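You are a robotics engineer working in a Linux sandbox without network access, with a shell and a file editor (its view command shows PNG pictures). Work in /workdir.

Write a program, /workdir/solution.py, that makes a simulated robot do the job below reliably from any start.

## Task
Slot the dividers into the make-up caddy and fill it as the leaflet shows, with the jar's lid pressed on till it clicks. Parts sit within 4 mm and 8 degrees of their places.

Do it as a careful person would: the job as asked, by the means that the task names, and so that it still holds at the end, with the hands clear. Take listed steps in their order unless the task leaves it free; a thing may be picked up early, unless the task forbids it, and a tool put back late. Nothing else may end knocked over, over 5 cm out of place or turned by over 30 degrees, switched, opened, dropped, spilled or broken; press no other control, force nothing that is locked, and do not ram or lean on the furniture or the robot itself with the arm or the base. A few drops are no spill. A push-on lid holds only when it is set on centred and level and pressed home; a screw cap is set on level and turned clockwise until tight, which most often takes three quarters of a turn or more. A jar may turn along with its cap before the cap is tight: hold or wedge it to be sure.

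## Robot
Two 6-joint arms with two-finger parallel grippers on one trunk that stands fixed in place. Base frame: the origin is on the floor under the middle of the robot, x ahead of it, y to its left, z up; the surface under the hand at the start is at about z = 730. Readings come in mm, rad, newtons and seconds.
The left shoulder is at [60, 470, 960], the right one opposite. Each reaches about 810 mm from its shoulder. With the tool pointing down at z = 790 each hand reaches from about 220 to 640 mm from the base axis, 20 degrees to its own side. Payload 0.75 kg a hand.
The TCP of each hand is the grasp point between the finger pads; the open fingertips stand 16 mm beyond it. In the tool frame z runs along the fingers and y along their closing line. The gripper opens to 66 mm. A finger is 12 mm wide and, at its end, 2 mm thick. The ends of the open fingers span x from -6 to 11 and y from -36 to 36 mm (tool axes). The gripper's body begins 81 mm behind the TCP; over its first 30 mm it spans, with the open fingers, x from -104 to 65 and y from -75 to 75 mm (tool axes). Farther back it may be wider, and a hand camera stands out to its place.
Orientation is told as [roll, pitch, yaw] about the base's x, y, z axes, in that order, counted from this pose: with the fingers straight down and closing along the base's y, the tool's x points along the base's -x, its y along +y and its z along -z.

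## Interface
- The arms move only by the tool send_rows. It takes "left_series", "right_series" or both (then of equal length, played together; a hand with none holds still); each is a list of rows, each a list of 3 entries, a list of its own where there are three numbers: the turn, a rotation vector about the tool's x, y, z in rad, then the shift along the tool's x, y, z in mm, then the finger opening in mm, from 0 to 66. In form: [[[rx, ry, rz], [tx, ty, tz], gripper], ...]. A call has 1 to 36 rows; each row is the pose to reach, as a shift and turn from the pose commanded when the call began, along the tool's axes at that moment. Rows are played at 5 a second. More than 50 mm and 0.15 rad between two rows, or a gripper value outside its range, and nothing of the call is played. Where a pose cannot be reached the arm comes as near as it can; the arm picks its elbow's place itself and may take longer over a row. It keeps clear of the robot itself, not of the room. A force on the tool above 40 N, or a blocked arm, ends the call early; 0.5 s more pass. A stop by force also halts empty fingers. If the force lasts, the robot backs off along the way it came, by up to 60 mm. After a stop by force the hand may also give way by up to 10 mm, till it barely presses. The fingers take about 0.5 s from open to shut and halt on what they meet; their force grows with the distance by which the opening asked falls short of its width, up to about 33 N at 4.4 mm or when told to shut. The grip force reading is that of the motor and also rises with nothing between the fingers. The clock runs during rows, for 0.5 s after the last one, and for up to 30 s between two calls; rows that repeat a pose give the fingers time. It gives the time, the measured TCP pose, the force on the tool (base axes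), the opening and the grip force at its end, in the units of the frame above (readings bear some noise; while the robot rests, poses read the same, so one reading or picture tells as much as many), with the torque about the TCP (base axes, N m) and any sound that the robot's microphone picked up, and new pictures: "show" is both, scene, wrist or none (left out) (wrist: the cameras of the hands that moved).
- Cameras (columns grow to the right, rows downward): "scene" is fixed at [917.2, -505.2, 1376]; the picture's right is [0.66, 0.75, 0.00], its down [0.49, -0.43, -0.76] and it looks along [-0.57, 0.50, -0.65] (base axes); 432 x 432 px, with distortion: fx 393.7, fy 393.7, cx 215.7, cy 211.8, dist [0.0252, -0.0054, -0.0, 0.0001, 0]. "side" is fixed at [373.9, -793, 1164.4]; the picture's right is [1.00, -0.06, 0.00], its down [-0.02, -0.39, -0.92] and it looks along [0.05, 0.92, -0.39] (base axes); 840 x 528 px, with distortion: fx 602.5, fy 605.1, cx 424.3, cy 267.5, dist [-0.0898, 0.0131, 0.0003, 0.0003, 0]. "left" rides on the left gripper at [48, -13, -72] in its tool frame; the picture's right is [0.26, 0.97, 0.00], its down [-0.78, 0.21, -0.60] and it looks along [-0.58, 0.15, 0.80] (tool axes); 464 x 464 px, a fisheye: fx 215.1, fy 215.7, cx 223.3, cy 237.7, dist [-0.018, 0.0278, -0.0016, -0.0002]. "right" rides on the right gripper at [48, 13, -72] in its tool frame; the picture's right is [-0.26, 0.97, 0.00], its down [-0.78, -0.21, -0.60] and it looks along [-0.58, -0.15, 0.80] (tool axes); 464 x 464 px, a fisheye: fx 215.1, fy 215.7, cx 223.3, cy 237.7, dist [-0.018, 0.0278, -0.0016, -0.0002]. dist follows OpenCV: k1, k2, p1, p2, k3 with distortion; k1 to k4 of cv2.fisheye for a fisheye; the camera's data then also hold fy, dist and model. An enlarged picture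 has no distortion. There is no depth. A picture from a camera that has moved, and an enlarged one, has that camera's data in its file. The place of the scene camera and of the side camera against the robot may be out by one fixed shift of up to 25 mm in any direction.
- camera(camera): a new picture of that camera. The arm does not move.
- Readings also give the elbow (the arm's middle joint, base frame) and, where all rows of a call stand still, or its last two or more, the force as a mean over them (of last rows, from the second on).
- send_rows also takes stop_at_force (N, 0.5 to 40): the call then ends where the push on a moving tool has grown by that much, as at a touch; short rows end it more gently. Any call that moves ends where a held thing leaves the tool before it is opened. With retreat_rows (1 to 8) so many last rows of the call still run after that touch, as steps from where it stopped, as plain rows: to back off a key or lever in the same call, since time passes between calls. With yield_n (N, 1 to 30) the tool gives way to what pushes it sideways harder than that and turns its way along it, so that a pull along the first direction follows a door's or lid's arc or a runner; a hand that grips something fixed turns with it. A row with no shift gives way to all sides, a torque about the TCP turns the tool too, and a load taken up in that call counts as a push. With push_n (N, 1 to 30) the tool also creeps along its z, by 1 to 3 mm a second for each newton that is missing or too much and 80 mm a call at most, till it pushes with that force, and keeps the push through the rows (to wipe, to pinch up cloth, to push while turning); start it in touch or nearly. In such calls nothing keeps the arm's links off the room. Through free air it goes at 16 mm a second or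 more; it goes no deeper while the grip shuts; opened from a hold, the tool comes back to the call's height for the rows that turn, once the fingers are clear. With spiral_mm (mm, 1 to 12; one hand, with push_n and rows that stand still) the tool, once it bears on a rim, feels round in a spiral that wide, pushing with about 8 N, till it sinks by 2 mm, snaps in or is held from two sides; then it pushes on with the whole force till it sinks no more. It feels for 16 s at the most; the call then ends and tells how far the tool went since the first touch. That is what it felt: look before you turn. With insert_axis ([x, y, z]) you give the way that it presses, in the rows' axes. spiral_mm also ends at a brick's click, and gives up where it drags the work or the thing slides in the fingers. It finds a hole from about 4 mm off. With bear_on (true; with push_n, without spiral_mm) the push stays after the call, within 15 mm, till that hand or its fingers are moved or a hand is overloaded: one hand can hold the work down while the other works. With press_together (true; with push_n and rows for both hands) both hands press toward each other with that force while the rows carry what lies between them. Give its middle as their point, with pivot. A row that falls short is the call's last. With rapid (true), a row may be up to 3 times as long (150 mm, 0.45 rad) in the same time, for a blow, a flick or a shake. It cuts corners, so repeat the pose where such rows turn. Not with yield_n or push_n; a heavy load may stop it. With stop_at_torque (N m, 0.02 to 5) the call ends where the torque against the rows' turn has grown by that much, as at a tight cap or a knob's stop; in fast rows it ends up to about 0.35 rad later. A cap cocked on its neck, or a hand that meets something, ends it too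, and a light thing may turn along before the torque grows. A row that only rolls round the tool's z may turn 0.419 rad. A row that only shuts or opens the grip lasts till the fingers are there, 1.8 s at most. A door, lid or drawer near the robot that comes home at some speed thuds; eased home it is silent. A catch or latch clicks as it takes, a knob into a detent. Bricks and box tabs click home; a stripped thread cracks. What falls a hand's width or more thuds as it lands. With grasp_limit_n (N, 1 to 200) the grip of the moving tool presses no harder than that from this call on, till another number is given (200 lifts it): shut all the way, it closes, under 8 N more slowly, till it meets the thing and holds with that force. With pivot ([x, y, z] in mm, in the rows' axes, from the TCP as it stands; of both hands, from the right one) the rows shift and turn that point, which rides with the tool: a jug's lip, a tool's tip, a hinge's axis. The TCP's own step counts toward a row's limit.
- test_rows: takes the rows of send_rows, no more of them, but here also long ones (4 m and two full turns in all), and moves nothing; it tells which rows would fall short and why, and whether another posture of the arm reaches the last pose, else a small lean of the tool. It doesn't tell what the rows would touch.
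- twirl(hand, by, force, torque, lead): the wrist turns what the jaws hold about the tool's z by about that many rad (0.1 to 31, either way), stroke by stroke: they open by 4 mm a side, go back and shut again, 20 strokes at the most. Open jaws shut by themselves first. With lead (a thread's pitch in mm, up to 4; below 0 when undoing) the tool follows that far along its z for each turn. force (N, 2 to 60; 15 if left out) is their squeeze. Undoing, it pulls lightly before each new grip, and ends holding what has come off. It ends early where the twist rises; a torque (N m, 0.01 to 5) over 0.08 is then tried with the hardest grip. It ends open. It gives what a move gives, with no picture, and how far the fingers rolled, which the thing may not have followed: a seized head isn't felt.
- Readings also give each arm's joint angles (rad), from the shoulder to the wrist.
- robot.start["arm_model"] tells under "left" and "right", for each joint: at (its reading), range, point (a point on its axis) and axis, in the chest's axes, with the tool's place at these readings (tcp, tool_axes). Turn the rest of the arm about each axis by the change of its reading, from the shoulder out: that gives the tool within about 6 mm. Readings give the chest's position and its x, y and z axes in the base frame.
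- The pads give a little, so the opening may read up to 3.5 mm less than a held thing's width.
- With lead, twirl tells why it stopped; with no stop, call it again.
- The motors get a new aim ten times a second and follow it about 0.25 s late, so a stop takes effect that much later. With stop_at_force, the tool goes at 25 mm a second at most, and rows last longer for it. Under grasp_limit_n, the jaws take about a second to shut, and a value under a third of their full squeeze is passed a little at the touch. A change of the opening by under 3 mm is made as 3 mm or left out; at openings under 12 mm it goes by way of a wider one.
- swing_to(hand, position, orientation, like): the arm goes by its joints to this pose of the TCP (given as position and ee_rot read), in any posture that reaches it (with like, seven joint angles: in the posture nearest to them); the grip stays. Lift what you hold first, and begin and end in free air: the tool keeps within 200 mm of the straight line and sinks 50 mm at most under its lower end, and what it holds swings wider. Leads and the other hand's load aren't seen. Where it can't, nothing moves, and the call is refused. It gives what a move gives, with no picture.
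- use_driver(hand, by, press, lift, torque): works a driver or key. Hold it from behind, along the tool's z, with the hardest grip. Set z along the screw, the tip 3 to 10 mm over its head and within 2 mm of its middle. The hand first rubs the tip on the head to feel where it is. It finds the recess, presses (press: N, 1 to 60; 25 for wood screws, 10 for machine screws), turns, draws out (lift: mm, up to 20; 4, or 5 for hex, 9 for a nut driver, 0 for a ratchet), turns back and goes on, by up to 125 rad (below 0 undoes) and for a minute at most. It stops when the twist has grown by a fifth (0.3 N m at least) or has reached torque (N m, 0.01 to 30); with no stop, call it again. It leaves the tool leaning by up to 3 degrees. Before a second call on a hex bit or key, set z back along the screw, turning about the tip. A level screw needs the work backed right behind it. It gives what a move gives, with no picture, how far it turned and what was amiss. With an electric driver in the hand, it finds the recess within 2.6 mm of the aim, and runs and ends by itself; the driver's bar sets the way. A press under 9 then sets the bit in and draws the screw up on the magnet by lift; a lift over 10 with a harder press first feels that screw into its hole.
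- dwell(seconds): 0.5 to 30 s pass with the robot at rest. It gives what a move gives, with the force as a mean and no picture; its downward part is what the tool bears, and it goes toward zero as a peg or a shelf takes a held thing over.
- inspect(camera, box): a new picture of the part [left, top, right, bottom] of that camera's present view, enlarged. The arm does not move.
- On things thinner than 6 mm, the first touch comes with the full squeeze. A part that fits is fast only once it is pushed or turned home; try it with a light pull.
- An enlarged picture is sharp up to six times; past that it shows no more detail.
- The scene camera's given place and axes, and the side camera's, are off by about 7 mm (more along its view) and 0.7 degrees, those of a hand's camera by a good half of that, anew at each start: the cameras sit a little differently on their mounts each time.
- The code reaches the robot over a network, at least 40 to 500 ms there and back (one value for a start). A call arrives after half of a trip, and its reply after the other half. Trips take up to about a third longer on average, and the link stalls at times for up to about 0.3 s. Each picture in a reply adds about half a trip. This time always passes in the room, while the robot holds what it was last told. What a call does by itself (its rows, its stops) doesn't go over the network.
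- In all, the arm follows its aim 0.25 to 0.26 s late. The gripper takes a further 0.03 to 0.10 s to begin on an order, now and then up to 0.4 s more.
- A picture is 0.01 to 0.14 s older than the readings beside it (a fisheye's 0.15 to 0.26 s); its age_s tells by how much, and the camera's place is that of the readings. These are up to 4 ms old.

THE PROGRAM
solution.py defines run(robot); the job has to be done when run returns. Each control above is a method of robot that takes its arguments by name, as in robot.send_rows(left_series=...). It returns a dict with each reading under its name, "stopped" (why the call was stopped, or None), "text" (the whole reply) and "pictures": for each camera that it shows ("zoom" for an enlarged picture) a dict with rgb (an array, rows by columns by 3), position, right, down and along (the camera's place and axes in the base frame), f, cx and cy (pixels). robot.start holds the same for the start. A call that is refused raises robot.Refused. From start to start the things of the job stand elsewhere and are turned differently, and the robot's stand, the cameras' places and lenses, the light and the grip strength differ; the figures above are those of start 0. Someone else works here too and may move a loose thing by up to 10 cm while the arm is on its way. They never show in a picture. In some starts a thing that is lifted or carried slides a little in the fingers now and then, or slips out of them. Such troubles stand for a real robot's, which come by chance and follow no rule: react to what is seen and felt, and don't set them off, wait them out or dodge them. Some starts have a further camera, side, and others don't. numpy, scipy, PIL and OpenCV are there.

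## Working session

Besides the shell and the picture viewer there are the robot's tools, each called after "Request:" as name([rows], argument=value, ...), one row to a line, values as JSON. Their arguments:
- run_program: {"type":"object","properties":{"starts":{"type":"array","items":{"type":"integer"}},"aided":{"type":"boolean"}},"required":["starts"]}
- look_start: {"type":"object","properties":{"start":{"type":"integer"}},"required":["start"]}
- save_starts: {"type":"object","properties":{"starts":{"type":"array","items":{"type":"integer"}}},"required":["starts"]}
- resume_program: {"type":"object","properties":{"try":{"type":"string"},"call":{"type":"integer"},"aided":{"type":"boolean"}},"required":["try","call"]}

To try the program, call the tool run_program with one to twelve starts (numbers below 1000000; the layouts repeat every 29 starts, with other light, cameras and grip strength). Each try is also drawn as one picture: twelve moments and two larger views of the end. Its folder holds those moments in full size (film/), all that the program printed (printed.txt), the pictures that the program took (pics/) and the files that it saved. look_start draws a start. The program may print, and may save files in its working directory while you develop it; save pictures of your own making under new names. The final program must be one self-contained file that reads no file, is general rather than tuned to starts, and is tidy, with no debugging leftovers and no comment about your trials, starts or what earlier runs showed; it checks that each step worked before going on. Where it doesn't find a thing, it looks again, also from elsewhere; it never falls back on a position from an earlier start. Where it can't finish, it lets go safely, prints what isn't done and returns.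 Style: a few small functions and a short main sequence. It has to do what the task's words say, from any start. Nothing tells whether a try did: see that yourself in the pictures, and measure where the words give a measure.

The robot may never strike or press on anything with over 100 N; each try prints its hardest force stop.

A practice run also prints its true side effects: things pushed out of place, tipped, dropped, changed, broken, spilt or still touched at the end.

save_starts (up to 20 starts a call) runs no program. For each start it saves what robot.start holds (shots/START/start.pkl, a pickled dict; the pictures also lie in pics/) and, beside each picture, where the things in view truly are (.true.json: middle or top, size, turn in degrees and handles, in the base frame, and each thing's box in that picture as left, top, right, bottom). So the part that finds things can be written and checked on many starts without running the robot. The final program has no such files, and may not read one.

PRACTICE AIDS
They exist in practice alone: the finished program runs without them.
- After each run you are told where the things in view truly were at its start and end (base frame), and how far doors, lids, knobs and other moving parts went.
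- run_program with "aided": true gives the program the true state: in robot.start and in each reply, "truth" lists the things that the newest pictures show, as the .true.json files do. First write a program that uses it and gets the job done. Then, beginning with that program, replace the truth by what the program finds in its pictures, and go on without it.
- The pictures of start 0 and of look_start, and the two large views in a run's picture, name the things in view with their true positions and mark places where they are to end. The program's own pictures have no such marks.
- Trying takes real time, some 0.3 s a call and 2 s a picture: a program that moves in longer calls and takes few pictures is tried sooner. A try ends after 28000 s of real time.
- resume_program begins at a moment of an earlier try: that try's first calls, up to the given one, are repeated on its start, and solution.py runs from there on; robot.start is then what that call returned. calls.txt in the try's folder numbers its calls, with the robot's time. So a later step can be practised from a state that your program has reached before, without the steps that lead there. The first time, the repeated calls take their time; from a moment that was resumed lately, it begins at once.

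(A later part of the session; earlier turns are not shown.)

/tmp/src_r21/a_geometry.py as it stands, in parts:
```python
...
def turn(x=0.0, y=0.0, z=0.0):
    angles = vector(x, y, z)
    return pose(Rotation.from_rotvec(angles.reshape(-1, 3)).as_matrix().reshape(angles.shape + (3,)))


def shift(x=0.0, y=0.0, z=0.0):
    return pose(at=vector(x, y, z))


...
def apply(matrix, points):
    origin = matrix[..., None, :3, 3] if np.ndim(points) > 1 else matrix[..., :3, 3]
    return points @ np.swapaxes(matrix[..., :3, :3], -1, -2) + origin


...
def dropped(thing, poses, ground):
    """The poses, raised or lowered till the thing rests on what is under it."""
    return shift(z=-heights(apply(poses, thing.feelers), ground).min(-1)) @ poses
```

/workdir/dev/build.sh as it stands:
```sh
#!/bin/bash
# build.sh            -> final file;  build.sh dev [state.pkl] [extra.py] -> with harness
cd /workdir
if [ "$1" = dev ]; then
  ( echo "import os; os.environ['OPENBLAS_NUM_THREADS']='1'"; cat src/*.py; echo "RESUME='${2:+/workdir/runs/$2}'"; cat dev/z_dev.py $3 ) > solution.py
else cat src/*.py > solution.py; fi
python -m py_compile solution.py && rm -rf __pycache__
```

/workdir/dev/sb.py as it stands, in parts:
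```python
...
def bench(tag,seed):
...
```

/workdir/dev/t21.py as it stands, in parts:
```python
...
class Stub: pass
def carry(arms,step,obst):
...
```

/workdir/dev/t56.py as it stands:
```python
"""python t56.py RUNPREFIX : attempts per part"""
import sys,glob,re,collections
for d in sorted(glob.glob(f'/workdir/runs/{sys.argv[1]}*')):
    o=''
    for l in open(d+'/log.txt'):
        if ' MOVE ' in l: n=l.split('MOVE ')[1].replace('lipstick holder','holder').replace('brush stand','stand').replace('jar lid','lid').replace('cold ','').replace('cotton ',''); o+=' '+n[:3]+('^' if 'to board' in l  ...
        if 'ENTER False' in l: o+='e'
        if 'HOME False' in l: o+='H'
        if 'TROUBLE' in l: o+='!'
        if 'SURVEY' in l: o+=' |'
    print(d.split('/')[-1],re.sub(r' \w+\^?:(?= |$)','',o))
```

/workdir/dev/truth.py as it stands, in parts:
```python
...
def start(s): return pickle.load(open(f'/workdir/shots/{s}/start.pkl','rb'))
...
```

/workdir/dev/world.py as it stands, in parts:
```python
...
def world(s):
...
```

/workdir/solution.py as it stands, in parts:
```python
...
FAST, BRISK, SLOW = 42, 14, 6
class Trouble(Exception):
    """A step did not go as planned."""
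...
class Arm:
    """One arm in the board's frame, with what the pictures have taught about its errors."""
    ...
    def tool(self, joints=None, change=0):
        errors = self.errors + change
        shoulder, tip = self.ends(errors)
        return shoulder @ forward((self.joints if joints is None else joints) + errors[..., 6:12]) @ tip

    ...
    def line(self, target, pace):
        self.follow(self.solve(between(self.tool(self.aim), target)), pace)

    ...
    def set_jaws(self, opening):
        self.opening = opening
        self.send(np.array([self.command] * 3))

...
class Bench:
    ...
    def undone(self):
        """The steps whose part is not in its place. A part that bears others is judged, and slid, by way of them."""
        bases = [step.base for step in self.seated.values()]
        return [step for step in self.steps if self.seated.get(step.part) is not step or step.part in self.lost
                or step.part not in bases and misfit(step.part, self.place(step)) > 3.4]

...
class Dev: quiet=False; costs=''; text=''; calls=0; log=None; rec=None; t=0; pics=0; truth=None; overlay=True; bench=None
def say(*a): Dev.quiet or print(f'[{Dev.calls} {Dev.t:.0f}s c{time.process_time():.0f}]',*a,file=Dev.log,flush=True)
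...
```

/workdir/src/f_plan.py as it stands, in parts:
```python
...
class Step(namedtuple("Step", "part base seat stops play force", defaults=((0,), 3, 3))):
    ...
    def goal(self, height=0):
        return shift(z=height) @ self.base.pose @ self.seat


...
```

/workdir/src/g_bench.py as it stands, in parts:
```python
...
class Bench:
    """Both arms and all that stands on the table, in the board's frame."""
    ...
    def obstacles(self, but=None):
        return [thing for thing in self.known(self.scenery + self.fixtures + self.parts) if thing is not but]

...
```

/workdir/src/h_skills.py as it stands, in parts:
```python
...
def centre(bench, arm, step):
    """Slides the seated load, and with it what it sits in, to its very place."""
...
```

```bash
cd /workdir/dev; cat > t73.py <<'E'
"""planner feasibility for fallen dividers"""
import sys; args=sys.argv[1:]; sys.argv[1:]=[]
from t21 import *
rng=np.random.default_rng(0)
for s in map(int,args):
    Bi,fixed,parts=world(s); r=Stub(); r.start=truth.start(s); b=Bench(r)
    for a in b.arms: a.base=Bi
    b.trunk.pose=Bi; b.scenery[1].pose=fixed[4].pose; b.lost=[]
    for p in b.parts:
        q=next((q for q in parts if q.name==p.name),None)
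        if q: p.pose=q.pose; parts.remove(q)
        else: b.lost.append(p)
    out=[]; t0=time.time()
    for st in b.steps[:3]:
        p=st.part; c0=p.centre()
        for c in (c0,np.array([-50,30,0])):
            obst=b.obstacles(p)
            for _ in range(200):
                at=dropped(p,shift(*c[:2]+rng.normal(0,30,2),50)@turn(z=rng.normal(np.pi/2,.4))@turn(x=np.pi/2*rng.choice([-1,1]))@shift(*-p.middle),obst)
                if at[2,3]<36: break
            p.pose=at; o,c=carry(b.arms,st,obst); out.append(p.name[:3]+str(apply(at,p.middle).astype(int))+' '+o)
        p.pose=st.goal()
    print(s,'%.0fs'%(time.time()-t0),' | '.join(out),flush=True)
E
python t73.py 0 3 8 13 16 18 19 25; cat sb.py; cat mkcases.py
```

```text
0 2s sho[-214   -3   14] l4:22(7)~r0:42(7) | sho[-66  40  34] l4:41(8)~r0:42(7) | sho[-239  -21    2] l5:8(12)~r5:-102(10)~l0:24(7) | sho[-48 -39  34] l5:-40(10)~r3:-42(10)~l0:30(6) | han[-355  -21   14] l3:-2(9)~r1:48(9) | han[-39  10  34] l3:15(9)~r1:48(9)
3 1s sho[-205   20   14] l5:-14(9)~r3:-54(10)~l0:24(6) | sho[-63  -5  34] l5:-26(7)~r0:24(7) | sho[-282    9   14] FAIL | sho[-10  49   8] l4:3(12)~r5:-88(10)~l0:18(6) | han[-316   20    8] l4:-10(8)~r1:24(9) | han[-21  31  34] l4:-36(8)~r1:30(9)
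8 1s sho[-171  -13    2] l4:9(11)~r2:30(10) | sho[-19  34  34] l4:17(7)~r0:36(6) | sho[-272  -32   14] l5:-27(11)~r3:-90(10)~l0:24(6) | sho[-88   8  34] r4:71(9)~l0:24(6) | han[-306  -17   14] l4:-33(10)~r2:-48(10) | han[-92  25  34] l3:15(9)~r1:42(9)
13 1s sho[-178    0   14] l5:-22(7)~r0:24(7) | sho[-15 -40  34] r4:16(10)~l3:-96(10)~r0:18(6) | sho[-257   13   14] l5:-26(7)~r0:24(7) | sho[-40  19  34] l4:21(7)~r0:30(6) | han[-315  -25   14] l3:5(11)~r1:30(8) | han[-85 -41  34] l3:8(8)~r1:30(8)
16 1s sho[-226  -15   14] l4:-16(18)~r4:49(14)~l3:-36(10)~r0:24(6) | sho[-51  32  34] FAIL | sho[-217   27   14] l4:41(22)~r0:36(7) | sho[-22  41  34] r5:-32(11)~l4:58(10)~r0:36(7) | han[-325   -6   22] l3:29(8)~r1:36(8) | han[-64  71  34] FAIL
18 1s sho[-231  -58   14] l5:-55(6)~r0:24(6) | sho[-51  21  34] l4:-7(7)~r0:30(6) | sho[-246   23   14] l5:-3(11)~r5:-126(10)~l0:24(6) | sho[-88  15  34] r4:42(8)~l0:24(6) | han[-247  -21    2] l3:2(10)~r1:36(8) | han[-90   0  34] l4:-36(27)~r1:36(9)
19 1s sho[-204  -11   14] FAIL | sho[-138   33   34] l5:-7(28)~r0:24(7) | sho[-268   -4   14] FAIL | sho[-48  42  34] l5:-33(13)~r3:-54(10)~l0:30(6) | han[-351    8   14] l3:21(8)~r1:24(8) | han[-95  90  34] l3:21(11)~r1:24(8)
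25 1s sho[-173    0    2] l5:-16(18)~r3:-66(10)~l0:30(6) | sho[-43  55  34] l5:-39(10)~r0:48(10)<4> | sho[-208   29   14] l5:-27(16)~r3:-84(10)~l0:24(6) | sho[-74   0  34] l5:18(10)~r5:-103(10)~l0:24(6) | han[-341   24   14] l4:-1(10)~r1:42(10) | han[-68  58  35] l3:-43(19)~r3:40(13)~l1:30(9)
"""python sb.py PATTERN... : search benchmark on cached surveys. SEEDS=n HALF=0/1 EXTRA=name (an absent thing)"""
from mkcases import *
cv2.setNumThreads(1)
def bench(tag,seed):
    b,views,tr=load(tag); lab.DICE=np.random.default_rng(seed+1); calls.clear(); t0=time.time(); o=''
    extra=[Thing(n,SHAPES[n]) for n in os.environ.get('EXTRA','').split(',') if n]
    b.lost+=[t for t in b.parts+b.fixtures if t.name in os.environ.get('HIDE','').split(',') and t not in b.lost]
    if not b.lost+extra: return ''
    found=search(views,b.lost+extra,b.obstacles()); mer={a[1]:r[1] for a,r in calls}
    for t in b.lost+extra:
        if t in extra and t not in found: o+=f' ({t.name[:5]} {mer[t]:.2f})'
        elif t not in found: o+=f' {t.name[:9]} MISSED {mer[t]:.2f}'
        elif t.name!='leaflet':
            d,tl=min((norm(c-t.centre()),tl) for n,c,tl in tr+[(t.name,np.ones(3)*999,0)] if n.endswith(t.name))
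            if d>5 or abs(tl-tilt(t.pose)/DEG)>5: o+=f' WRONG {t.name[:9]} {t.pose[:3,3].round()} d{d:.0f} t{tilt(t.pose)/DEG:.0f}/{tl} {mer[t]:.2f}'
    return o+f' [{min([mer[t] for t in found]+[9]):.2f} {time.time()-t0:.0f}s] |'
calls=spy('find')
if __name__=='__main__':
    T=[t for p in sys.argv[1:] for t in tags() if re.search(p,t)]
    for tag in T[int(os.environ.get('HALF',0))::2 if 'HALF' in os.environ else 1]:
        o=''.join(bench(tag,s) for s in range(int(os.environ.get('SEED0',0)),int(os.environ.get('SEEDS',1))))
        if o: print(tag,o,flush=True)
"""python mkcases.py RUN... : caches the views of surveys -> /tmp/sc/RUN_CALL.pkl"""
from t46 import *
import re
os.makedirs('/tmp/sc',exist_ok=True)
class Saver(pickle.Pickler):
    def persistent_id(s,o): return 'ROBOT' if isinstance(o,Tape) else o.__name__ if isinstance(o,type) and getattr(lab,o.__name__,0) is o else None
def save(tag,b,views,tr):
    b.pictures=b.first_shots=None; b.close_ups=[]
    for t in b.scenery+b.fixtures+b.parts: t.__dict__.pop('skin',0); t.__dict__.pop('feelers',0)
    Saver(open(f'/tmp/sc/{tag}.pkl','wb')).dump((b,views,tr))
def load(tag):
    o=revive(open(f'/tmp/sc/{tag}.pkl','rb'))
    for x in [o[0],*o[1]]: x.__dict__.setdefault('light',light(tag.rsplit('_',1)[0]))
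    return o
def tags(p=''): return sorted(os.path.basename(f)[:-4] for f in glob.glob(f'/tmp/sc/*{p}*.pkl'))
if __name__=='__main__':
  for run in sys.argv[1:]:
    b,views=first_views(run); save(f'{run}_0',b,views,truths(run))
    s=int(run.split('start')[1]); Bi=inverse(true_board(truth.things(s%29))); T=Tape(run); R=T.R
    ends=[int(m[1]) for m in re.finditer(r'^\[(\d+) .*SURVEY',open(f'/workdir/runs/{run}/log.txt').read(),re.M)][1:]
    for e in ends[:4]:
        n=[m for m in states(run) if m<e]
        if not n: continue
        b=state(run,n[-1],T); shots=[]; tr=[]
        for name,k,d in R[n[-1]+1:e+1]:
            if name=='send_rows': [a.read(d) for a in b.arms if a.name+'_series' in k]
            elif name=='camera': a=b.arms[k['camera']=='right']; shots.append((a,d,a.joints,a.width))
        views=[]
        if any(w<60 for *_,w in shots[-8:]): continue
        for a in b.arms: a.load=None
        for a,d,j,w in shots[-8:]:
            for t in d.get('truth',[]):
                c=apply(Bi,np.array(t['centre'],float))
                if not any(n==t['name'] and norm(c-o)<4 for n,o,_ in tr): tr.append((t['name'],c,t.get('tilt',0)))
        b.lost=[t for t in b.parts if t.name!='closed jar' and not any(n==t.name and norm(c-t.centre())<8 for n,c,_ in tr) or tilt(t.pose)>1]
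        for a,d,j,w in shots[-8:]:
            a.width=w; a.forget(1); a.forget(1); views.append(b.register(a,unpack(d)['pictures'][a.name],j,(7,3,1.2))[0])
        save(f'{run}_{e}',b,views,tr); print(run,e,[t.name for t in b.lost],[(n,c.round(),tl) for n,c,tl in tr if tl>45],flush=True)
```

```bash
cd /workdir/dev; python mkcases.py 021_start277 2>&1 | cut -c1-200; SEEDS=3 python sb.py '021_start277_[1-9]'; cat > x_drop.py <<'E'

# practice: lets one divider fall on its way, stops after the dividers
_follow=Arm.follow
class Drop: done=False; n=0; part=None; rng=None
def follow(arm,path,pace):
    if Drop.rng is None: Drop.rng=np.random.default_rng(int(arm.robot.start['pictures']['scene']['rgb'].sum())); Drop.n=Drop.rng.integers(3)
    if not Drop.done and pace==FAST and Dev.bench and arm.load is Dev.bench.parts[Drop.n]:
        Drop.done=True; _follow(arm,path[:max(1,int(len(path)*Drop.rng.uniform(.15,.9)))],pace); say('DROP at',arm.tool()[:3,3]); print('drop',Drop.n,arm.tool()[:3,3])
        arm.set_jaws(40); arm.line(shift(z=40)@arm.tool(),BRISK); arm.set_jaws(0); raise Trouble('practice drop')
    _follow(arm,path,pace)
Arm.follow=follow
_undone=Bench.undone
Bench.undone=lambda b: _undone(b) if any('divider' in s.part.name for s in _undone(b)) else []
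_complete=complete
def complete(b,s):
    if b.undone(): _complete(b,s)
PASSES=5
E
cd ..; dev/build.sh dev "" dev/x_drop.py; tail -5 solution.py
```

```text
021_start277 157 ['short divider'] [('short divider', array([ 7., 52., 22.]), 89)]
021_start277 230 ['short divider'] [('short divider', array([ 7., 52., 22.]), 89)]
021_start277 301 ['short divider'] [('short divider', array([ 7., 52., 22.]), 89)]
021_start277 375 ['short divider'] [('short divider', array([ 7., 52., 22.]), 89)]
021_start277_157  [0.86 10s] | [0.81 9s] | [0.84 10s] |
021_start277_230  [0.83 9s] | WRONG short div [24. 52. 14.] d1 t65/89 0.73 [0.73 8s] | [0.87 9s] |
021_start277_301  [0.86 4s] | [0.86 3s] | [0.78 9s] |
021_start277_375  [0.84 9s] | [0.87 3s] | [0.83 8s] |
Bench.undone=lambda b: _undone(b) if any('divider' in s.part.name for s in _undone(b)) else []
_complete=complete
def complete(b,s):
    if b.undone(): _complete(b,s)
PASSES=5
```

Request:
run_program(starts=[277,290,293,298,303,308,312,315], aided=true)

```text
start 277: the program ran to its end; ended at 613 s after 271 calls; force stops 0; side effects: none; picture: runs/022_start277/film.png
truly, at the start (base frame, mm): short divider middle [551.0, 154.0, 758.0], turned -15.0 degrees; short divider middle [539.0, 106.0, 758.0], turned -15.0 degrees; handle divider middle [564.0, 203.0, 788.0], turned -15.0 degrees; lipstick holder middle [441.0, 69.0, 766.0], turned -67.0 degrees; gold lipstick middle [556.0, 47.0, 775.0], turned -1.0 degrees; gold lipstick middle [336.0, -54.0, 775.0], turned 99.0 degrees; gold lipstick middle [333.0, -107.0, 775.0], turned 66.0 degrees; gold lipstick middle [612.0, -202.0, 775.0], turned 124.0 degrees; brush stand middle [512.0, 274.0, 764.0], turned 161.0 degrees; blusher brush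 middle [512.0, -448.0, 807.0], turned -105.0 degrees; cotton pad jar middle [447.0, -281.0, 769.0], turned -105.0 degrees; toner bottle middle [546.0, -297.0, 799.0], turned -105.0 degrees; cologne bottle middle [456.0, -500.0, 772.0], turned 156.0 degrees; cold cream jar middle [356.0, -227.0, 769.0], turned 168.0 degrees; jar lid middle [423.0, -373.0, 753.0], turned -105.0 degrees; purple work board middle [483.0, -105.0, 752.0], turned -105.0 degrees
truly, at the end (base frame, mm): short divider middle [540.0, -73.0, 764.0], turned -15.0 degrees; short divider middle [519.0, -146.0, 764.0], turned 165.0 degrees; handle divider middle [530.0, -109.0, 794.0], turned -105.0 degrees; lipstick holder middle [441.0, 69.0, 766.0], turned -67.0 degrees; gold lipstick middle [597.0, 65.0, 750.0], turned -66.0 degrees; gold lipstick middle [336.0, -54.0, 775.0], turned 99.0 degrees; gold lipstick middle [333.0, -106.0, 775.0], turned 66.0 degrees; gold lipstick middle [612.0, -202.0, 775.0], turned 124.0 degrees; brush stand middle [512.0, 275.0, 764.0], turned 160.0 degrees; blusher brush middle [512.0, -448.0, 807.0], turned -105.0 degrees; cotton pad jar middle [447.0, -281.0, 769.0], turned -105.0 degrees; toner bottle middle [546.0, -297.0, 799.0], turned -105.0 degrees; cologne bottle middle [456.0, -500.0, 772.0], turned 156.0 degrees; cold cream jar middle [356.0, -227.0, 769.0], turned 168.0 degrees; jar lid middle [423.0, -373.0, 753.0], turned -105.0 degrees
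drop 1 [-146.2  -40.7  246.1]
Setback: practice drop
The caddy is complete.
calls 271 t 613 cpu 157

start 290: the program ran to its end; ended at 421 s after 212 calls; force stops 0; side effects: none; picture: runs/022_start290/film.png
truly, at the start (base frame, mm): short divider middle [482.0, 302.0, 758.0], turned -3.0 degrees; short divider middle [480.0, 252.0, 758.0], turned -3.0 degrees; handle divider middle [485.0, 352.0, 788.0], turned -3.0 degrees; lipstick holder middle [351.0, 246.0, 766.0], turned -2.0 degrees; gold lipstick middle [374.0, 184.0, 775.0], turned 72.0 degrees; gold lipstick middle [579.0, 187.0, 775.0], turned -180.0 degrees; gold lipstick middle [324.0, -125.0, 775.0], turned 179.0 degrees; gold lipstick middle [327.0, -23.0, 775.0], turned -175.0 degrees; brush stand middle [632.0, 291.0, 768.0], turned 116.0 degrees; blusher brush middle [569.0, -296.0, 807.0], turned -93.0 degrees; cotton pad jar middle [471.0, -146.0, 769.0], turned -93.0 degrees; toner bottle middle [571.0, -140.0, 799.0], turned -93.0 degrees; cologne bottle middle [486.0, -320.0, 782.0], turned 75.0 degrees; cold cream jar middle [386.0, -126.0, 769.0], turned 6.0 degrees; jar lid middle [466.0, -241.0, 753.0], turned -93.0 degrees; purple work board middle [469.0, 35.0, 752.0], turned -93.0 degrees
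truly, at the end (base frame, mm): short divider middle [519.0, 66.0, 764.0], turned -3.0 degrees; short divider middle [516.0, -10.0, 764.0], turned -3.0 degrees; handle divider middle [517.0, 28.0, 794.0], turned -93.0 degrees; lipstick holder middle [351.0, 246.0, 766.0], turned -2.0 degrees; gold lipstick middle [374.0, 184.0, 775.0], turned 72.0 degrees; gold lipstick middle [579.0, 187.0, 775.0], turned -180.0 degrees; gold lipstick middle [324.0, -125.0, 775.0], turned 179.0 degrees; gold lipstick middle [327.0, -23.0, 775.0], turned -175.0 degrees; brush stand middle [632.0, 291.0, 768.0], turned 116.0 degrees; blusher brush middle [569.0, -296.0, 807.0], turned -93.0 degrees; cotton pad jar middle [471.0, -146.0, 769.0], turned -93.0 degrees; toner bottle middle [571.0, -141.0, 799.0], turned -93.0 degrees; cologne bottle middle [486.0, -320.0, 782.0], turned 75.0 degrees; cold cream jar middle [386.0, -126.0, 769.0], turned 6.0 degrees; jar lid middle [466.0, -241.0, 753.0], turned -93.0 degrees
drop 1 [-182.1   24.3  146.2]
Setback: practice drop
The caddy is complete.
calls 212 t 421 cpu 77

start 293: the program ran to its end; ended at 376 s after 176 calls; force stops 0; side effects: none; picture: runs/022_start293/film.png
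truly, at the start (base frame, mm): short divider middle [338.0, 310.0, 758.0], turned 6.0 degrees; short divider middle [343.0, 261.0, 758.0], turned 6.0 degrees; handle divider middle [333.0, 360.0, 788.0], turned 6.0 degrees; lipstick holder middle [264.0, 192.0, 766.0], turned -165.0 degrees; gold lipstick middle [207.0, 286.0, 775.0], turned -129.0 degrees; gold lipstick middle [367.0, 198.0, 775.0], turned 100.0 degrees; gold lipstick middle [236.0, -126.0, 775.0], turned -87.0 degrees; gold lipstick middle [231.0, -185.0, 775.0], turned 68.0 degrees; brush stand middle [535.0, 86.0, 765.0], turned -3.0 degrees; blusher brush middle [513.0, -268.0, 807.0], turned -84.0 degrees; cotton pad jar middle [374.0, -137.0, 769.0], turned -1.0 degrees; toner bottle middle [639.0, -94.0, 756.0], turned -85.0 degrees; cologne bottle middle [395.0, -345.0, 776.0], turned 66.0 degrees; cold cream jar middle [253.0, 9.0, 769.0], turned -95.0 degrees; jar lid middle [403.0, -229.0, 753.0], turned -84.0 degrees; caddy tray middle [410.0, 48.0, 756.0], turned -84.0 degrees
truly, at the end (base frame, mm): short divider middle [409.0, 82.0, 764.0], turned 6.0 degrees; short divider middle [417.0, 6.0, 764.0], turned 6.0 degrees; handle divider middle [413.0, 44.0, 794.0], turned -84.0 degrees; lipstick holder middle [264.0, 192.0, 766.0], turned -165.0 degrees; gold lipstick middle [207.0, 286.0, 775.0], turned -129.0 degrees; gold lipstick middle [367.0, 198.0, 775.0], turned 100.0 degrees; gold lipstick middle [236.0, -126.0, 775.0], turned -87.0 degrees; gold lipstick middle [231.0, -185.0, 775.0], turned 68.0 degrees; brush stand middle [535.0, 86.0, 765.0], turned -3.0 degrees; blusher brush middle [513.0, -268.0, 807.0], turned -84.0 degrees; cotton pad jar middle [374.0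, -137.0, 769.0], turned -1.0 degrees; toner bottle middle [639.0, -94.0, 756.0], turned -85.0 degrees; cologne bottle middle [396.0, -345.0, 776.0], turned 66.0 degrees; cold cream jar middle [253.0, 9.0, 769.0], turned -95.0 degrees; jar lid middle [403.0, -229.0, 753.0], turned -84.0 degrees
drop 1 [-267.6  -13.1  342. ]
Setback: practice drop
The caddy is complete.
calls 176 t 376 cpu 94

start 298: the program ran to its end; ended at 505 s after 242 calls; force stops 0; side effects: none; picture: runs/022_start298/film.png
truly, at the start (base frame, mm): short divider middle [417.0, 296.0, 758.0], turned 5.0 degrees; short divider middle [421.0, 247.0, 758.0], turned 5.0 degrees; handle divider middle [413.0, 346.0, 788.0], turned 5.0 degrees; lipstick holder middle [284.0, 248.0, 766.0], turned 79.0 degrees; gold lipstick middle [336.0, 374.0, 775.0], turned -69.0 degrees; gold lipstick middle [591.0, 77.0, 775.0], turned 161.0 degrees; gold lipstick middle [301.0, -151.0, 775.0], turned 39.0 degrees; gold lipstick middle [319.0, -30.0, 775.0], turned 124.0 degrees; brush stand middle [288.0, 148.0, 768.0], turned -14.0 degrees; blusher brush middle [582.0, -285.0, 807.0], turned -85.0 degrees; cotton pad jar middle [465.0, -149.0, 769.0], turned -85.0 degrees; toner bottle middle [564.0, -131.0, 799.0], turned -85.0 degrees; cologne bottle middle [571.0, -215.0, 782.0], turned -85.0 degrees; cold cream jar middle [382.0, -215.0, 769.0], turned 132.0 degrees; jar lid middle [473.0, -244.0, 753.0], turned -85.0 degrees; purple work board middle [440.0, 29.0, 752.0], turned -85.0 degrees
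truly, at the end (base frame, mm): short divider middle [481.0, 70.0, 764.0], turned 5.0 degrees; short divider middle [488.0, -6.0, 764.0], turned 5.0 degrees; handle divider middle [485.0, 31.0, 794.0], turned 95.0 degrees; lipstick holder middle [284.0, 248.0, 766.0], turned 79.0 degrees; gold lipstick middle [336.0, 374.0, 775.0], turned -69.0 degrees; gold lipstick middle [591.0, 78.0, 775.0], turned 161.0 degrees; gold lipstick middle [301.0, -151.0, 775.0], turned 39.0 degrees; gold lipstick middle [319.0, -30.0, 775.0], turned 124.0 degrees; brush stand middle [288.0, 148.0, 768.0], turned -14.0 degrees; blusher brush middle [582.0, -285.0, 807.0], turned -85.0 degrees; cotton pad jar middle [465.0, -149.0, 769.0], turned -85.0 degrees; toner bottle middle [564.0, -131.0, 799.0], turned -85.0 degrees; cologne bottle middle [571.0, -215.0, 782.0], turned -85.0 degrees; cold cream jar middle [382.0, -215.0, 769.0], turned 132.0 degrees; jar lid middle [473.0, -244.0, 753.0], turned -85.0 degrees
drop 2 [-302.1    4.8  344.9]
Setback: practice drop
The caddy is complete.
calls 242 t 504 cpu 106

start 303: the program ran to its end; ended at 779 s after 320 calls; force stops 0; side effects: none; picture: runs/022_start303/film.png
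truly, at the start (base frame, mm): short divider middle [462.0, 197.0, 758.0], turned -3.0 degrees; short divider middle [459.0, 147.0, 758.0], turned -3.0 degrees; handle divider middle [464.0, 247.0, 788.0], turned -3.0 degrees; lipstick holder middle [346.0, 205.0, 766.0], turned 93.0 degrees; gold lipstick middle [278.0, -51.0, 765.0], turned -173.0 degrees; gold lipstick middle [597.0, -30.0, 775.0], turned 104.0 degrees; gold lipstick middle [436.0, -227.0, 775.0], turned -53.0 degrees; gold lipstick middle [649.0, -134.0, 740.0], turned 87.0 degrees; brush stand middle [594.0, 137.0, 768.0], turned -145.0 degrees; blusher brush middle [547.0, -401.0, 807.0], turned -93.0 degrees; cotton pad jar middle [334.0, -187.0, 769.0], turned -25.0 degrees; toner bottle middle [550.0, -246.0, 799.0], turned -93.0 degrees; cologne bottle middle [445.0, -462.0, 772.0], turned 27.0 degrees; cold cream jar middle [354.0, -284.0, 769.0], turned 110.0 degrees; jar lid middle [445.0, -346.0, 753.0], turned -93.0 degrees; purple work board middle [448.0, -71.0, 752.0], turned -93.0 degrees
truly, at the end (base frame, mm): short divider middle [500.0, -30.0, 764.0], turned 176.0 degrees; short divider middle [494.0, -105.0, 764.0], turned 176.0 degrees; handle divider middle [497.0, -67.0, 794.0], turned -94.0 degrees; lipstick holder middle [346.0, 206.0, 766.0], turned 93.0 degrees; gold lipstick middle [278.0, -51.0, 765.0], turned -173.0 degrees; gold lipstick middle [367.0, -69.0, 775.0], turned 170.0 degrees; gold lipstick middle [436.0, -226.0, 775.0], turned -53.0 degrees; gold lipstick middle [332.0, 34.0, 775.0], turned -48.0 degrees; brush stand middle [594.0, 137.0, 768.0], turned -145.0 degrees; blusher brush middle [547.0, -401.0, 807.0], turned -93.0 degrees; cotton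 pad jar middle [334.0, -187.0, 769.0], turned -25.0 degrees; toner bottle middle [550.0, -246.0, 799.0], turned -93.0 degrees; cologne bottle middle [445.0, -462.0, 772.0], turned 27.0 degrees; cold cream jar middle [354.0, -283.0, 769.0], turned 110.0 degrees; jar lid middle [445.0, -346.0, 753.0], turned -93.0 degrees
drop 1 [-63.3  16.  237.1]
Setback: practice drop
The caddy is complete.
calls 320 t 779 cpu 129

start 308: the program ran to its end; ended at 386 s after 177 calls; force stops 0; side effects: none; picture: runs/022_start308/film.png
truly, at the start (base frame, mm): short divider middle [338.0, 292.0, 758.0], turned 10.0 degrees; short divider middle [346.0, 243.0, 758.0], turned 10.0 degrees; handle divider middle [330.0, 342.0, 788.0], turned 10.0 degrees; lipstick holder middle [357.0, 404.0, 763.0], turned -85.0 degrees; gold lipstick middle [558.0, 211.0, 740.0], turned 99.0 degrees; gold lipstick middle [456.0, 323.0, 775.0], turned 67.0 degrees; gold lipstick middle [520.0, -179.0, 775.0], turned -77.0 degrees; gold lipstick middle [331.0, -188.0, 775.0], turned 133.0 degrees; brush stand middle [254.0, 76.0, 768.0], turned 88.0 degrees; blusher brush middle [550.0, -273.0, 807.0], turned -80.0 degrees; cotton pad jar middle [416.0, -166.0, 769.0], turned 44.0 degrees; toner bottle middle [632.0, -123.0, 756.0], turned 92.0 degrees; cologne bottle middle [312.0, -279.0, 782.0], turned -130.0 degrees; cold cream jar middle [284.0, -128.0, 769.0], turned -5.0 degrees; jar lid middle [438.0, -241.0, 753.0], turned -80.0 degrees; caddy tray middle [427.0, 36.0, 756.0], turned -80.0 degrees
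truly, at the end (base frame, mm): short divider middle [424.0, 69.0, 764.0], turned 10.0 degrees; short divider middle [437.0, -6.0, 764.0], turned 10.0 degrees; handle divider middle [430.0, 32.0, 794.0], turned -80.0 degrees; lipstick holder middle [357.0, 404.0, 762.0], turned -85.0 degrees; gold lipstick middle [558.0, 211.0, 740.0], turned 99.0 degrees; gold lipstick middle [456.0, 323.0, 775.0], turned 67.0 degrees; gold lipstick middle [520.0, -179.0, 775.0], turned -77.0 degrees; gold lipstick middle [331.0, -189.0, 775.0], turned 133.0 degrees; brush stand middle [254.0, 76.0, 768.0], turned 88.0 degrees; blusher brush middle [550.0, -273.0, 807.0], turned -80.0 degrees; cotton pad jar middle [416.0, -166.0, 769.0], turned 44.0 degrees; toner bottle middle [632.0, -123.0, 756.0], turned 92.0 degrees; cologne bottle middle [312.0, -279.0, 782.0], turned -130.0 degrees; cold cream jar middle [284.0, -128.0, 769.0], turned -5.0 degrees; jar lid middle [438.0, -241.0, 753.0], turned -80.0 degrees
drop 1 [-42.3  28.2 260.2]
Setback: practice drop
The caddy is complete.
calls 177 t 386 cpu 98

start 312: the program ran to its end; ended at 684 s after 302 calls; force stops 0; side effects: none; picture: runs/022_start312/film.png
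truly, at the start (base frame, mm): short divider middle [462.0, 264.0, 758.0], turned -4.0 degrees; short divider middle [459.0, 215.0, 758.0], turned -4.0 degrees; handle divider middle [465.0, 314.0, 788.0], turned -4.0 degrees; lipstick holder middle [340.0, 219.0, 766.0], turned 100.0 degrees; gold lipstick middle [387.0, 122.0, 775.0], turned -125.0 degrees; gold lipstick middle [433.0, 158.0, 775.0], turned -13.0 degrees; gold lipstick middle [293.0, -123.0, 775.0], turned -44.0 degrees; gold lipstick middle [304.0, -55.0, 775.0], turned -57.0 degrees; brush stand middle [595.0, 211.0, 768.0], turned -7.0 degrees; blusher brush middle [539.0, -335.0, 807.0], turned -94.0 degrees; cotton pad jar middle [475.0, -178.0, 769.0], turned 175.0 degrees; toner bottle middle [544.0, -180.0, 799.0], turned -94.0 degrees; cologne bottle middle [311.0, -301.0, 782.0], turned 35.0 degrees; cold cream jar middle [337.0, -197.0, 769.0], turned -94.0 degrees; jar lid middle [437.0, -278.0, 753.0], turned -94.0 degrees; purple work board middle [445.0, -3.0, 752.0], turned -94.0 degrees
truly, at the end (base frame, mm): short divider middle [494.0, 33.0, 764.0], turned -4.0 degrees; short divider middle [489.0, -43.0, 764.0], turned -4.0 degrees; handle divider middle [491.0, -5.0, 794.0], turned -94.0 degrees; lipstick holder middle [340.0, 219.0, 766.0], turned 100.0 degrees; gold lipstick middle [387.0, 122.0, 775.0], turned -125.0 degrees; gold lipstick middle [433.0, 158.0, 775.0], turned -13.0 degrees; gold lipstick middle [293.0, -123.0, 775.0], turned -44.0 degrees; gold lipstick middle [304.0, -55.0, 775.0], turned -57.0 degrees; brush stand middle [595.0, 211.0, 768.0], turned -7.0 degrees; blusher brush middle [539.0, -335.0, 807.0], turned -94.0 degrees; cotton pad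 jar middle [475.0, -178.0, 769.0], turned 175.0 degrees; toner bottle middle [544.0, -180.0, 799.0], turned -94.0 degrees; cologne bottle middle [311.0, -301.0, 782.0], turned 35.0 degrees; cold cream jar middle [337.0, -197.0, 769.0], turned -94.0 degrees; jar lid middle [437.0, -278.0, 753.0], turned -94.0 degrees
drop 2 [-308.     7.6  262.8]
Setback: practice drop
Setback: no hand can get at the handle divider
The caddy is complete.
calls 302 t 684 cpu 102

start 315: the program ran to its end; ended at 1052 s after 377 calls; force stops 0; side effects: none; picture: runs/022_start315/film.png
truly, at the start (base frame, mm): short divider middle [495.0, 330.0, 758.0], turned -7.0 degrees; short divider middle [490.0, 280.0, 758.0], turned -7.0 degrees; handle divider middle [501.0, 380.0, 788.0], turned -7.0 degrees; lipstick holder middle [347.0, 272.0, 766.0], turned 78.0 degrees; gold lipstick middle [332.0, 185.0, 775.0], turned -168.0 degrees; gold lipstick middle [323.0, 115.0, 775.0], turned 70.0 degrees; gold lipstick middle [386.0, -160.0, 775.0], turned -161.0 degrees; gold lipstick middle [374.0, -58.0, 775.0], turned -10.0 degrees; brush stand middle [660.0, 258.0, 765.0], turned 60.0 degrees; blusher brush middle [540.0, -272.0, 807.0], turned -97.0 degrees; cotton pad jar middle [453.0, -116.0, 769.0], turned -97.0 degrees; toner bottle middle [552.0, -143.0, 799.0], turned -50.0 degrees; cologne bottle middle [504.0, -343.0, 772.0], turned 141.0 degrees; cold cream jar middle [305.0, -109.0, 769.0], turned -39.0 degrees; jar lid middle [441.0, -210.0, 753.0], turned -97.0 degrees; purple work board middle [464.0, 64.0, 752.0], turned -97.0 degrees
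truly, at the end (base frame, mm): short divider middle [514.0, 93.0, 764.0], turned -6.0 degrees; short divider middle [507.0, 17.0, 764.0], turned -6.0 degrees; handle divider middle [539.0, 71.0, 785.0], turned -111.0 degrees; lipstick holder middle [347.0, 272.0, 766.0], turned 78.0 degrees; gold lipstick middle [332.0, 185.0, 775.0], turned -168.0 degrees; gold lipstick middle [323.0, 115.0, 775.0], turned 70.0 degrees; gold lipstick middle [386.0, -160.0, 775.0], turned -161.0 degrees; gold lipstick middle [325.0, -242.0, 775.0], turned -21.0 degrees; brush stand middle [660.0, 258.0, 765.0], turned 60.0 degrees; blusher brush middle [540.0, -272.0, 807.0], turned -97.0 degrees; cotton pad jar middle [424.0, 228.0, 769.0], turned -7.0 degrees; toner bottle middle [358.0, 16.0, 799.0], turned -21.0 degrees; cologne bottle middle [504.0, -343.0, 772.0], turned 141.0 degrees; cold cream jar middle [306.0, -109.0, 769.0], turned -39.0 degrees; jar lid middle [442.0, -210.0, 753.0], turned -97.0 degrees
drop 2 [-15.2  54.7 217.9]
Setback: practice drop
Setback: the short divider or its place is not to be seen
Setback: the short divider or its place is not to be seen
Setback: no hand can get at the handle divider
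Setback: no hand can get at the handle divider
Not done: handle divider, toner bottle, cotton pad jar, brush stand, jar lid, blusher brush, lipstick holder, cold cream jar, cologne bottle, gold lipstick, gold lipstick, gold lipstick, gold lipstick
calls 377 t 1052 cpu 322
```

```bash
cd /workdir/dev; python t56.py 022; for s in 277 290 293 298 303 308 312 315; do echo == $s; awk '/DROP/{p=1} p' ../runs/022_start$s/log.txt | grep "SURVEY\|grasp .*div\|TROUBLE\|out of reach\|leant" | cut -c1-170 | sed 's/Grip//; s/width.*opening=//; s/divider//'| head -12; done
```

```text
022_start277  | sho:! | sho:e han:e |
022_start290  | sho:e sho:! | han:e |
022_start293  | sho:! | |
022_start298  | han:! | han:eee |
022_start303  | sho:! | sho:e |
022_start308  | sho:! | |
022_start312  | sho:ee sho:e han:! | han:! | han:e |
022_start315  | han:! | sho:! | sho:! | han:! | han:! |
== 277
[81 208s c76] TROUBLE practice drop
[104 251s c84] SURVEY lost [] short[37 46  6] short[-134  -12   35]t91 handl[-319    0    0] blush[326 116   0] toner[171 110   0] stand[-367  -68   -3]t17 lid[275  10   
[104 251s c129]  grasp short  cost 14.2 left (x=25, z=18, 48, edgewise=True) lean -20
[121 329s c130]  grasp short  cost 7.9 right (x=-16, z=22, 20, edgewise=False) lean 42
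[176 426s c137]  grasp handle  cost 6.7 left (x=38, z=82, 24, edgewise=False) lean -30
[188 465s c138]  grasp handle  cost 5.5 right (x=0, z=87, 24, edgewise=False) lean 30
[191 472s c139]  grasp handle  cost 5.6 right (x=0, z=87, 24, edgewise=False) lean 30
[271 613s c157] SURVEY lost [] short[32 45  6] short[-44  46   6] handl[-6 46  6] blush[325 116   0] toner[171 110   0] stand[-368  -68   -3]t17 lid[275  10   0] holde[-1
== 290
[80 174s c47] TROUBLE practice drop
[101 216s c51] SURVEY lost [] short[40 46  6] short[-182   41    0] handl[-319    0    0] blush[326 116   0] toner[170 110   0] stand[-264  150    0] lid[275  10   0] hol
[101 216s c60]  grasp short  cost 2.6 left (x=-16, z=22, 20, edgewise=False) lean 18
[131 272s c67]  grasp handle  cost 5.6 left (x=0, z=87, 24, edgewise=False) lean 30
[212 421s c77] SURVEY lost [] short[43 48  6] short[-33  48   6] handl[ 5 48  6] blush[326 116   0] toner[170 110   0] stand[-264  151    0] lid[275  10   0] holde[-207 -
== 293
[66 158s c59] TROUBLE practice drop
[87 197s c61] SURVEY lost [] short[39 45  6] short[-268    0    0] handl[-319    0    0] blush[325 116   0] toner[164 200  16]t90 stand[-24 166  -3]t17 lid[275  10   0] h
[87 197s c78]  grasp short  cost 3.1 left (x=-16, z=22, 20, edgewise=False) lean 6
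[119 268s c85]  grasp handle  cost 1.8 left (x=0, z=87, 24, edgewise=False) lean 18
[176 376s c94] SURVEY lost [] short[42 47  6] short[-34  47   6] handl[ 4 47  6] blush[325 116   0] toner[164 201  15]t90 stand[-24 166  -3]t17 lid[275  10   0] holde[-15
== 298
[98 219s c65] TROUBLE practice drop
[119 262s c71] SURVEY lost [] short[40 45  6] short[-36  45   6] handl[-303    5    6]t88 blush[326 116   0] toner[171 110   0] stand[-132 -141    0] lid[276  10   0] hol
[119 262s c85]  grasp handle  cost 9.9 left (x=-20, z=89, 26, edgewise=True) lean -1
[122 293s c86]  grasp handle  cost 9.9 left (x=-20, z=89, 26, edgewise=True) lean -2
[132 313s c87]  grasp handle  cost 8.8 right (x=-38, z=82, 24, edgewise=False) lean 42
[135 319s c87]  grasp handle  cost 9.2 right (x=-38, z=82, 24, edgewise=False) lean 42
[242 504s c106] SURVEY lost [] short[39 46  6] short[-37  45   6] handl[ 1 45  6] blush[326 116   0] toner[170 111   0] stand[-132 -141    0] lid[276  10   0] holde[-233 
== 303
[151 381s c90] TROUBLE practice drop
[175 435s c97] SURVEY lost [] short[36 46  6] short[-56  40  22]t89 handl[-319    0    0] blush[326 116   0] toner[170 110   0] stand[-215  135    0] lid[275  10   0] hol
[175 435s c108]  grasp short  cost 8.3 left (x=25, z=18, 48, edgewise=True) lean -51
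[189 498s c109]  grasp short  cost 7.6 right (x=-16, z=22, 20, edgewise=False) lean 36
[245 608s c116]  grasp handle  cost 6.2 left (x=38, z=82, 24, edgewise=False) lean -18
[257 651s c117]  grasp handle  cost 5.9 right (x=0, z=87, 24, edgewise=False) lean 42
[320 779s c129] SURVEY lost [] short[32 48  6] short[-44  49   6] handl[-6 49  6] blush[325 115   0] toner[170 110   0] stand[-215  135    0] lid[275  10   0] holde[-272 
== 308
[65 154s c57] TROUBLE practice drop
[86 196s c64] SURVEY lost [] short[40 47  6] short[-39  19  23]t13 handl[-319    1    0] blush[326 116   0] toner[183 163  16]t90 stand[ -70 -119    0] lid[275  10   0] h
[86 196s c86]  grasp short  cost 2.4 left (x=-16, z=22, 20, edgewise=False) lean 12
[122 281s c90]  grasp handle  cost 2.0 left (x=0, z=87, 24, edgewise=False) lean 18
[177 386s c98] SURVEY lost [] short[43 48  6] short[-33  48   6] handl[ 5 48  6] blush[326 116   0] toner[183 163  15]t90 stand[ -70 -119    0] lid[275  10   0] holde[-36
== 312
[158 346s c63] TROUBLE practice drop
[181 393s c70] SURVEY lost [] short[38 46  6] short[-38  46   6] handl[-305    8   14]t90 blush[326 117   0] toner[170 110   0] stand[-222  136    0] lid[275  10   0] hol
[181 393s c84]  grasp handle  cost 9.9 left (x=20, z=89, 26, edgewise=True) lean -19
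[191 444s c85]    l 18r at [-142.1    0.3  277.8] off [12.5 99.4  7. ][ -9.9   4.4 -26.7] F [-2.9  5.9  1.9] w 13.1 left hand out of reach, approached as far as the arm c
[192 444s c85]  grasp handle  cost inf right (x=0, z=87, 24, edgewise=False) lean -78
[192 444s c85] TROUBLE no hand can get at the handle 
[196 452s c85]    l 36r at [-142.8   -1.4  279.7] off [ -0.4  -1.3 -18.2][ 0.3 -0.3  0.3] F [-3.4  6.4  1.9] w 13.1 left hand out of reach, approached as far as the arm c
[215 497s c88] SURVEY lost [] short[38 46  6] short[-38  46   6] handl[-190    7  198]t20 blush[326 117   0] toner[171 110   0] stand[-222  137    0] lid[275  10   0] hol
[219 513s c88]  grasp handle  cost 10.2 right (x=-38, z=82, 24, edgewise=False) lean 54
[222 522s c89]  grasp handle  cost 10.1 right (x=-38, z=82, 24, edgewise=False) lean 54
[302 684s c102] SURVEY lost [] short[37 46  6] short[-39  46   6] handl[-1 46  6] blush[326 117   0] toner[170 110   0] stand[-223  137    0] lid[275  10   0] holde[-216 
== 315
[100 232s c56] TROUBLE practice drop
[157 414s c139] SURVEY lost ['handle ', 'short divider'] short[42 48  6] short[-34  46   6] handl[-319    0    0] blush[326 117   0] toner[195 113   0] stand[-217 
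[157 414s c149] TROUBLE the short  or its place is not to be seen
[213 629s c237] SURVEY lost ['handle ', 'short divider'] short[42 48  6] short[-34  46   6] handl[-319    0    0] blush[326 117   0] toner[195 112   0] stand[-217 
[213 629s c245] TROUBLE the short  or its place is not to be seen
[233 704s c271] SURVEY lost [] short[42 48  6] short[-34  46   6] handl[-27  27  44]t90 blush[326 117   0] toner[196 113   0] stand[-216  165   -3]t18 lid[275  11   0] ho
[280 826s c294]  grasp handle  cost inf left (x=0, z=87, 24, edgewise=False) lean -78
[280 826s c294] TROUBLE no hand can get at the handle 
[303 883s c297] SURVEY lost [] short[41 48  6] short[-35  46   6] handl[-28  27  45]t91 blush[326 117   0] toner[195 112   0] stand[-217  164   -2]t17 lid[275  10   0] ho
[354 996s c320]  grasp handle  cost inf left (x=0, z=87, 24, edgewise=False) lean -78
[354 996s c320] TROUBLE no hand can get at the handle 
[377 1052s c322] SURVEY lost [] short[42 48  6] short[-34  46   6] handl[-29  27  44]t91 blush[326 117   0] toner[  60 -100    0] stand[-217  164   -2]t17 lid[275  10   0
```

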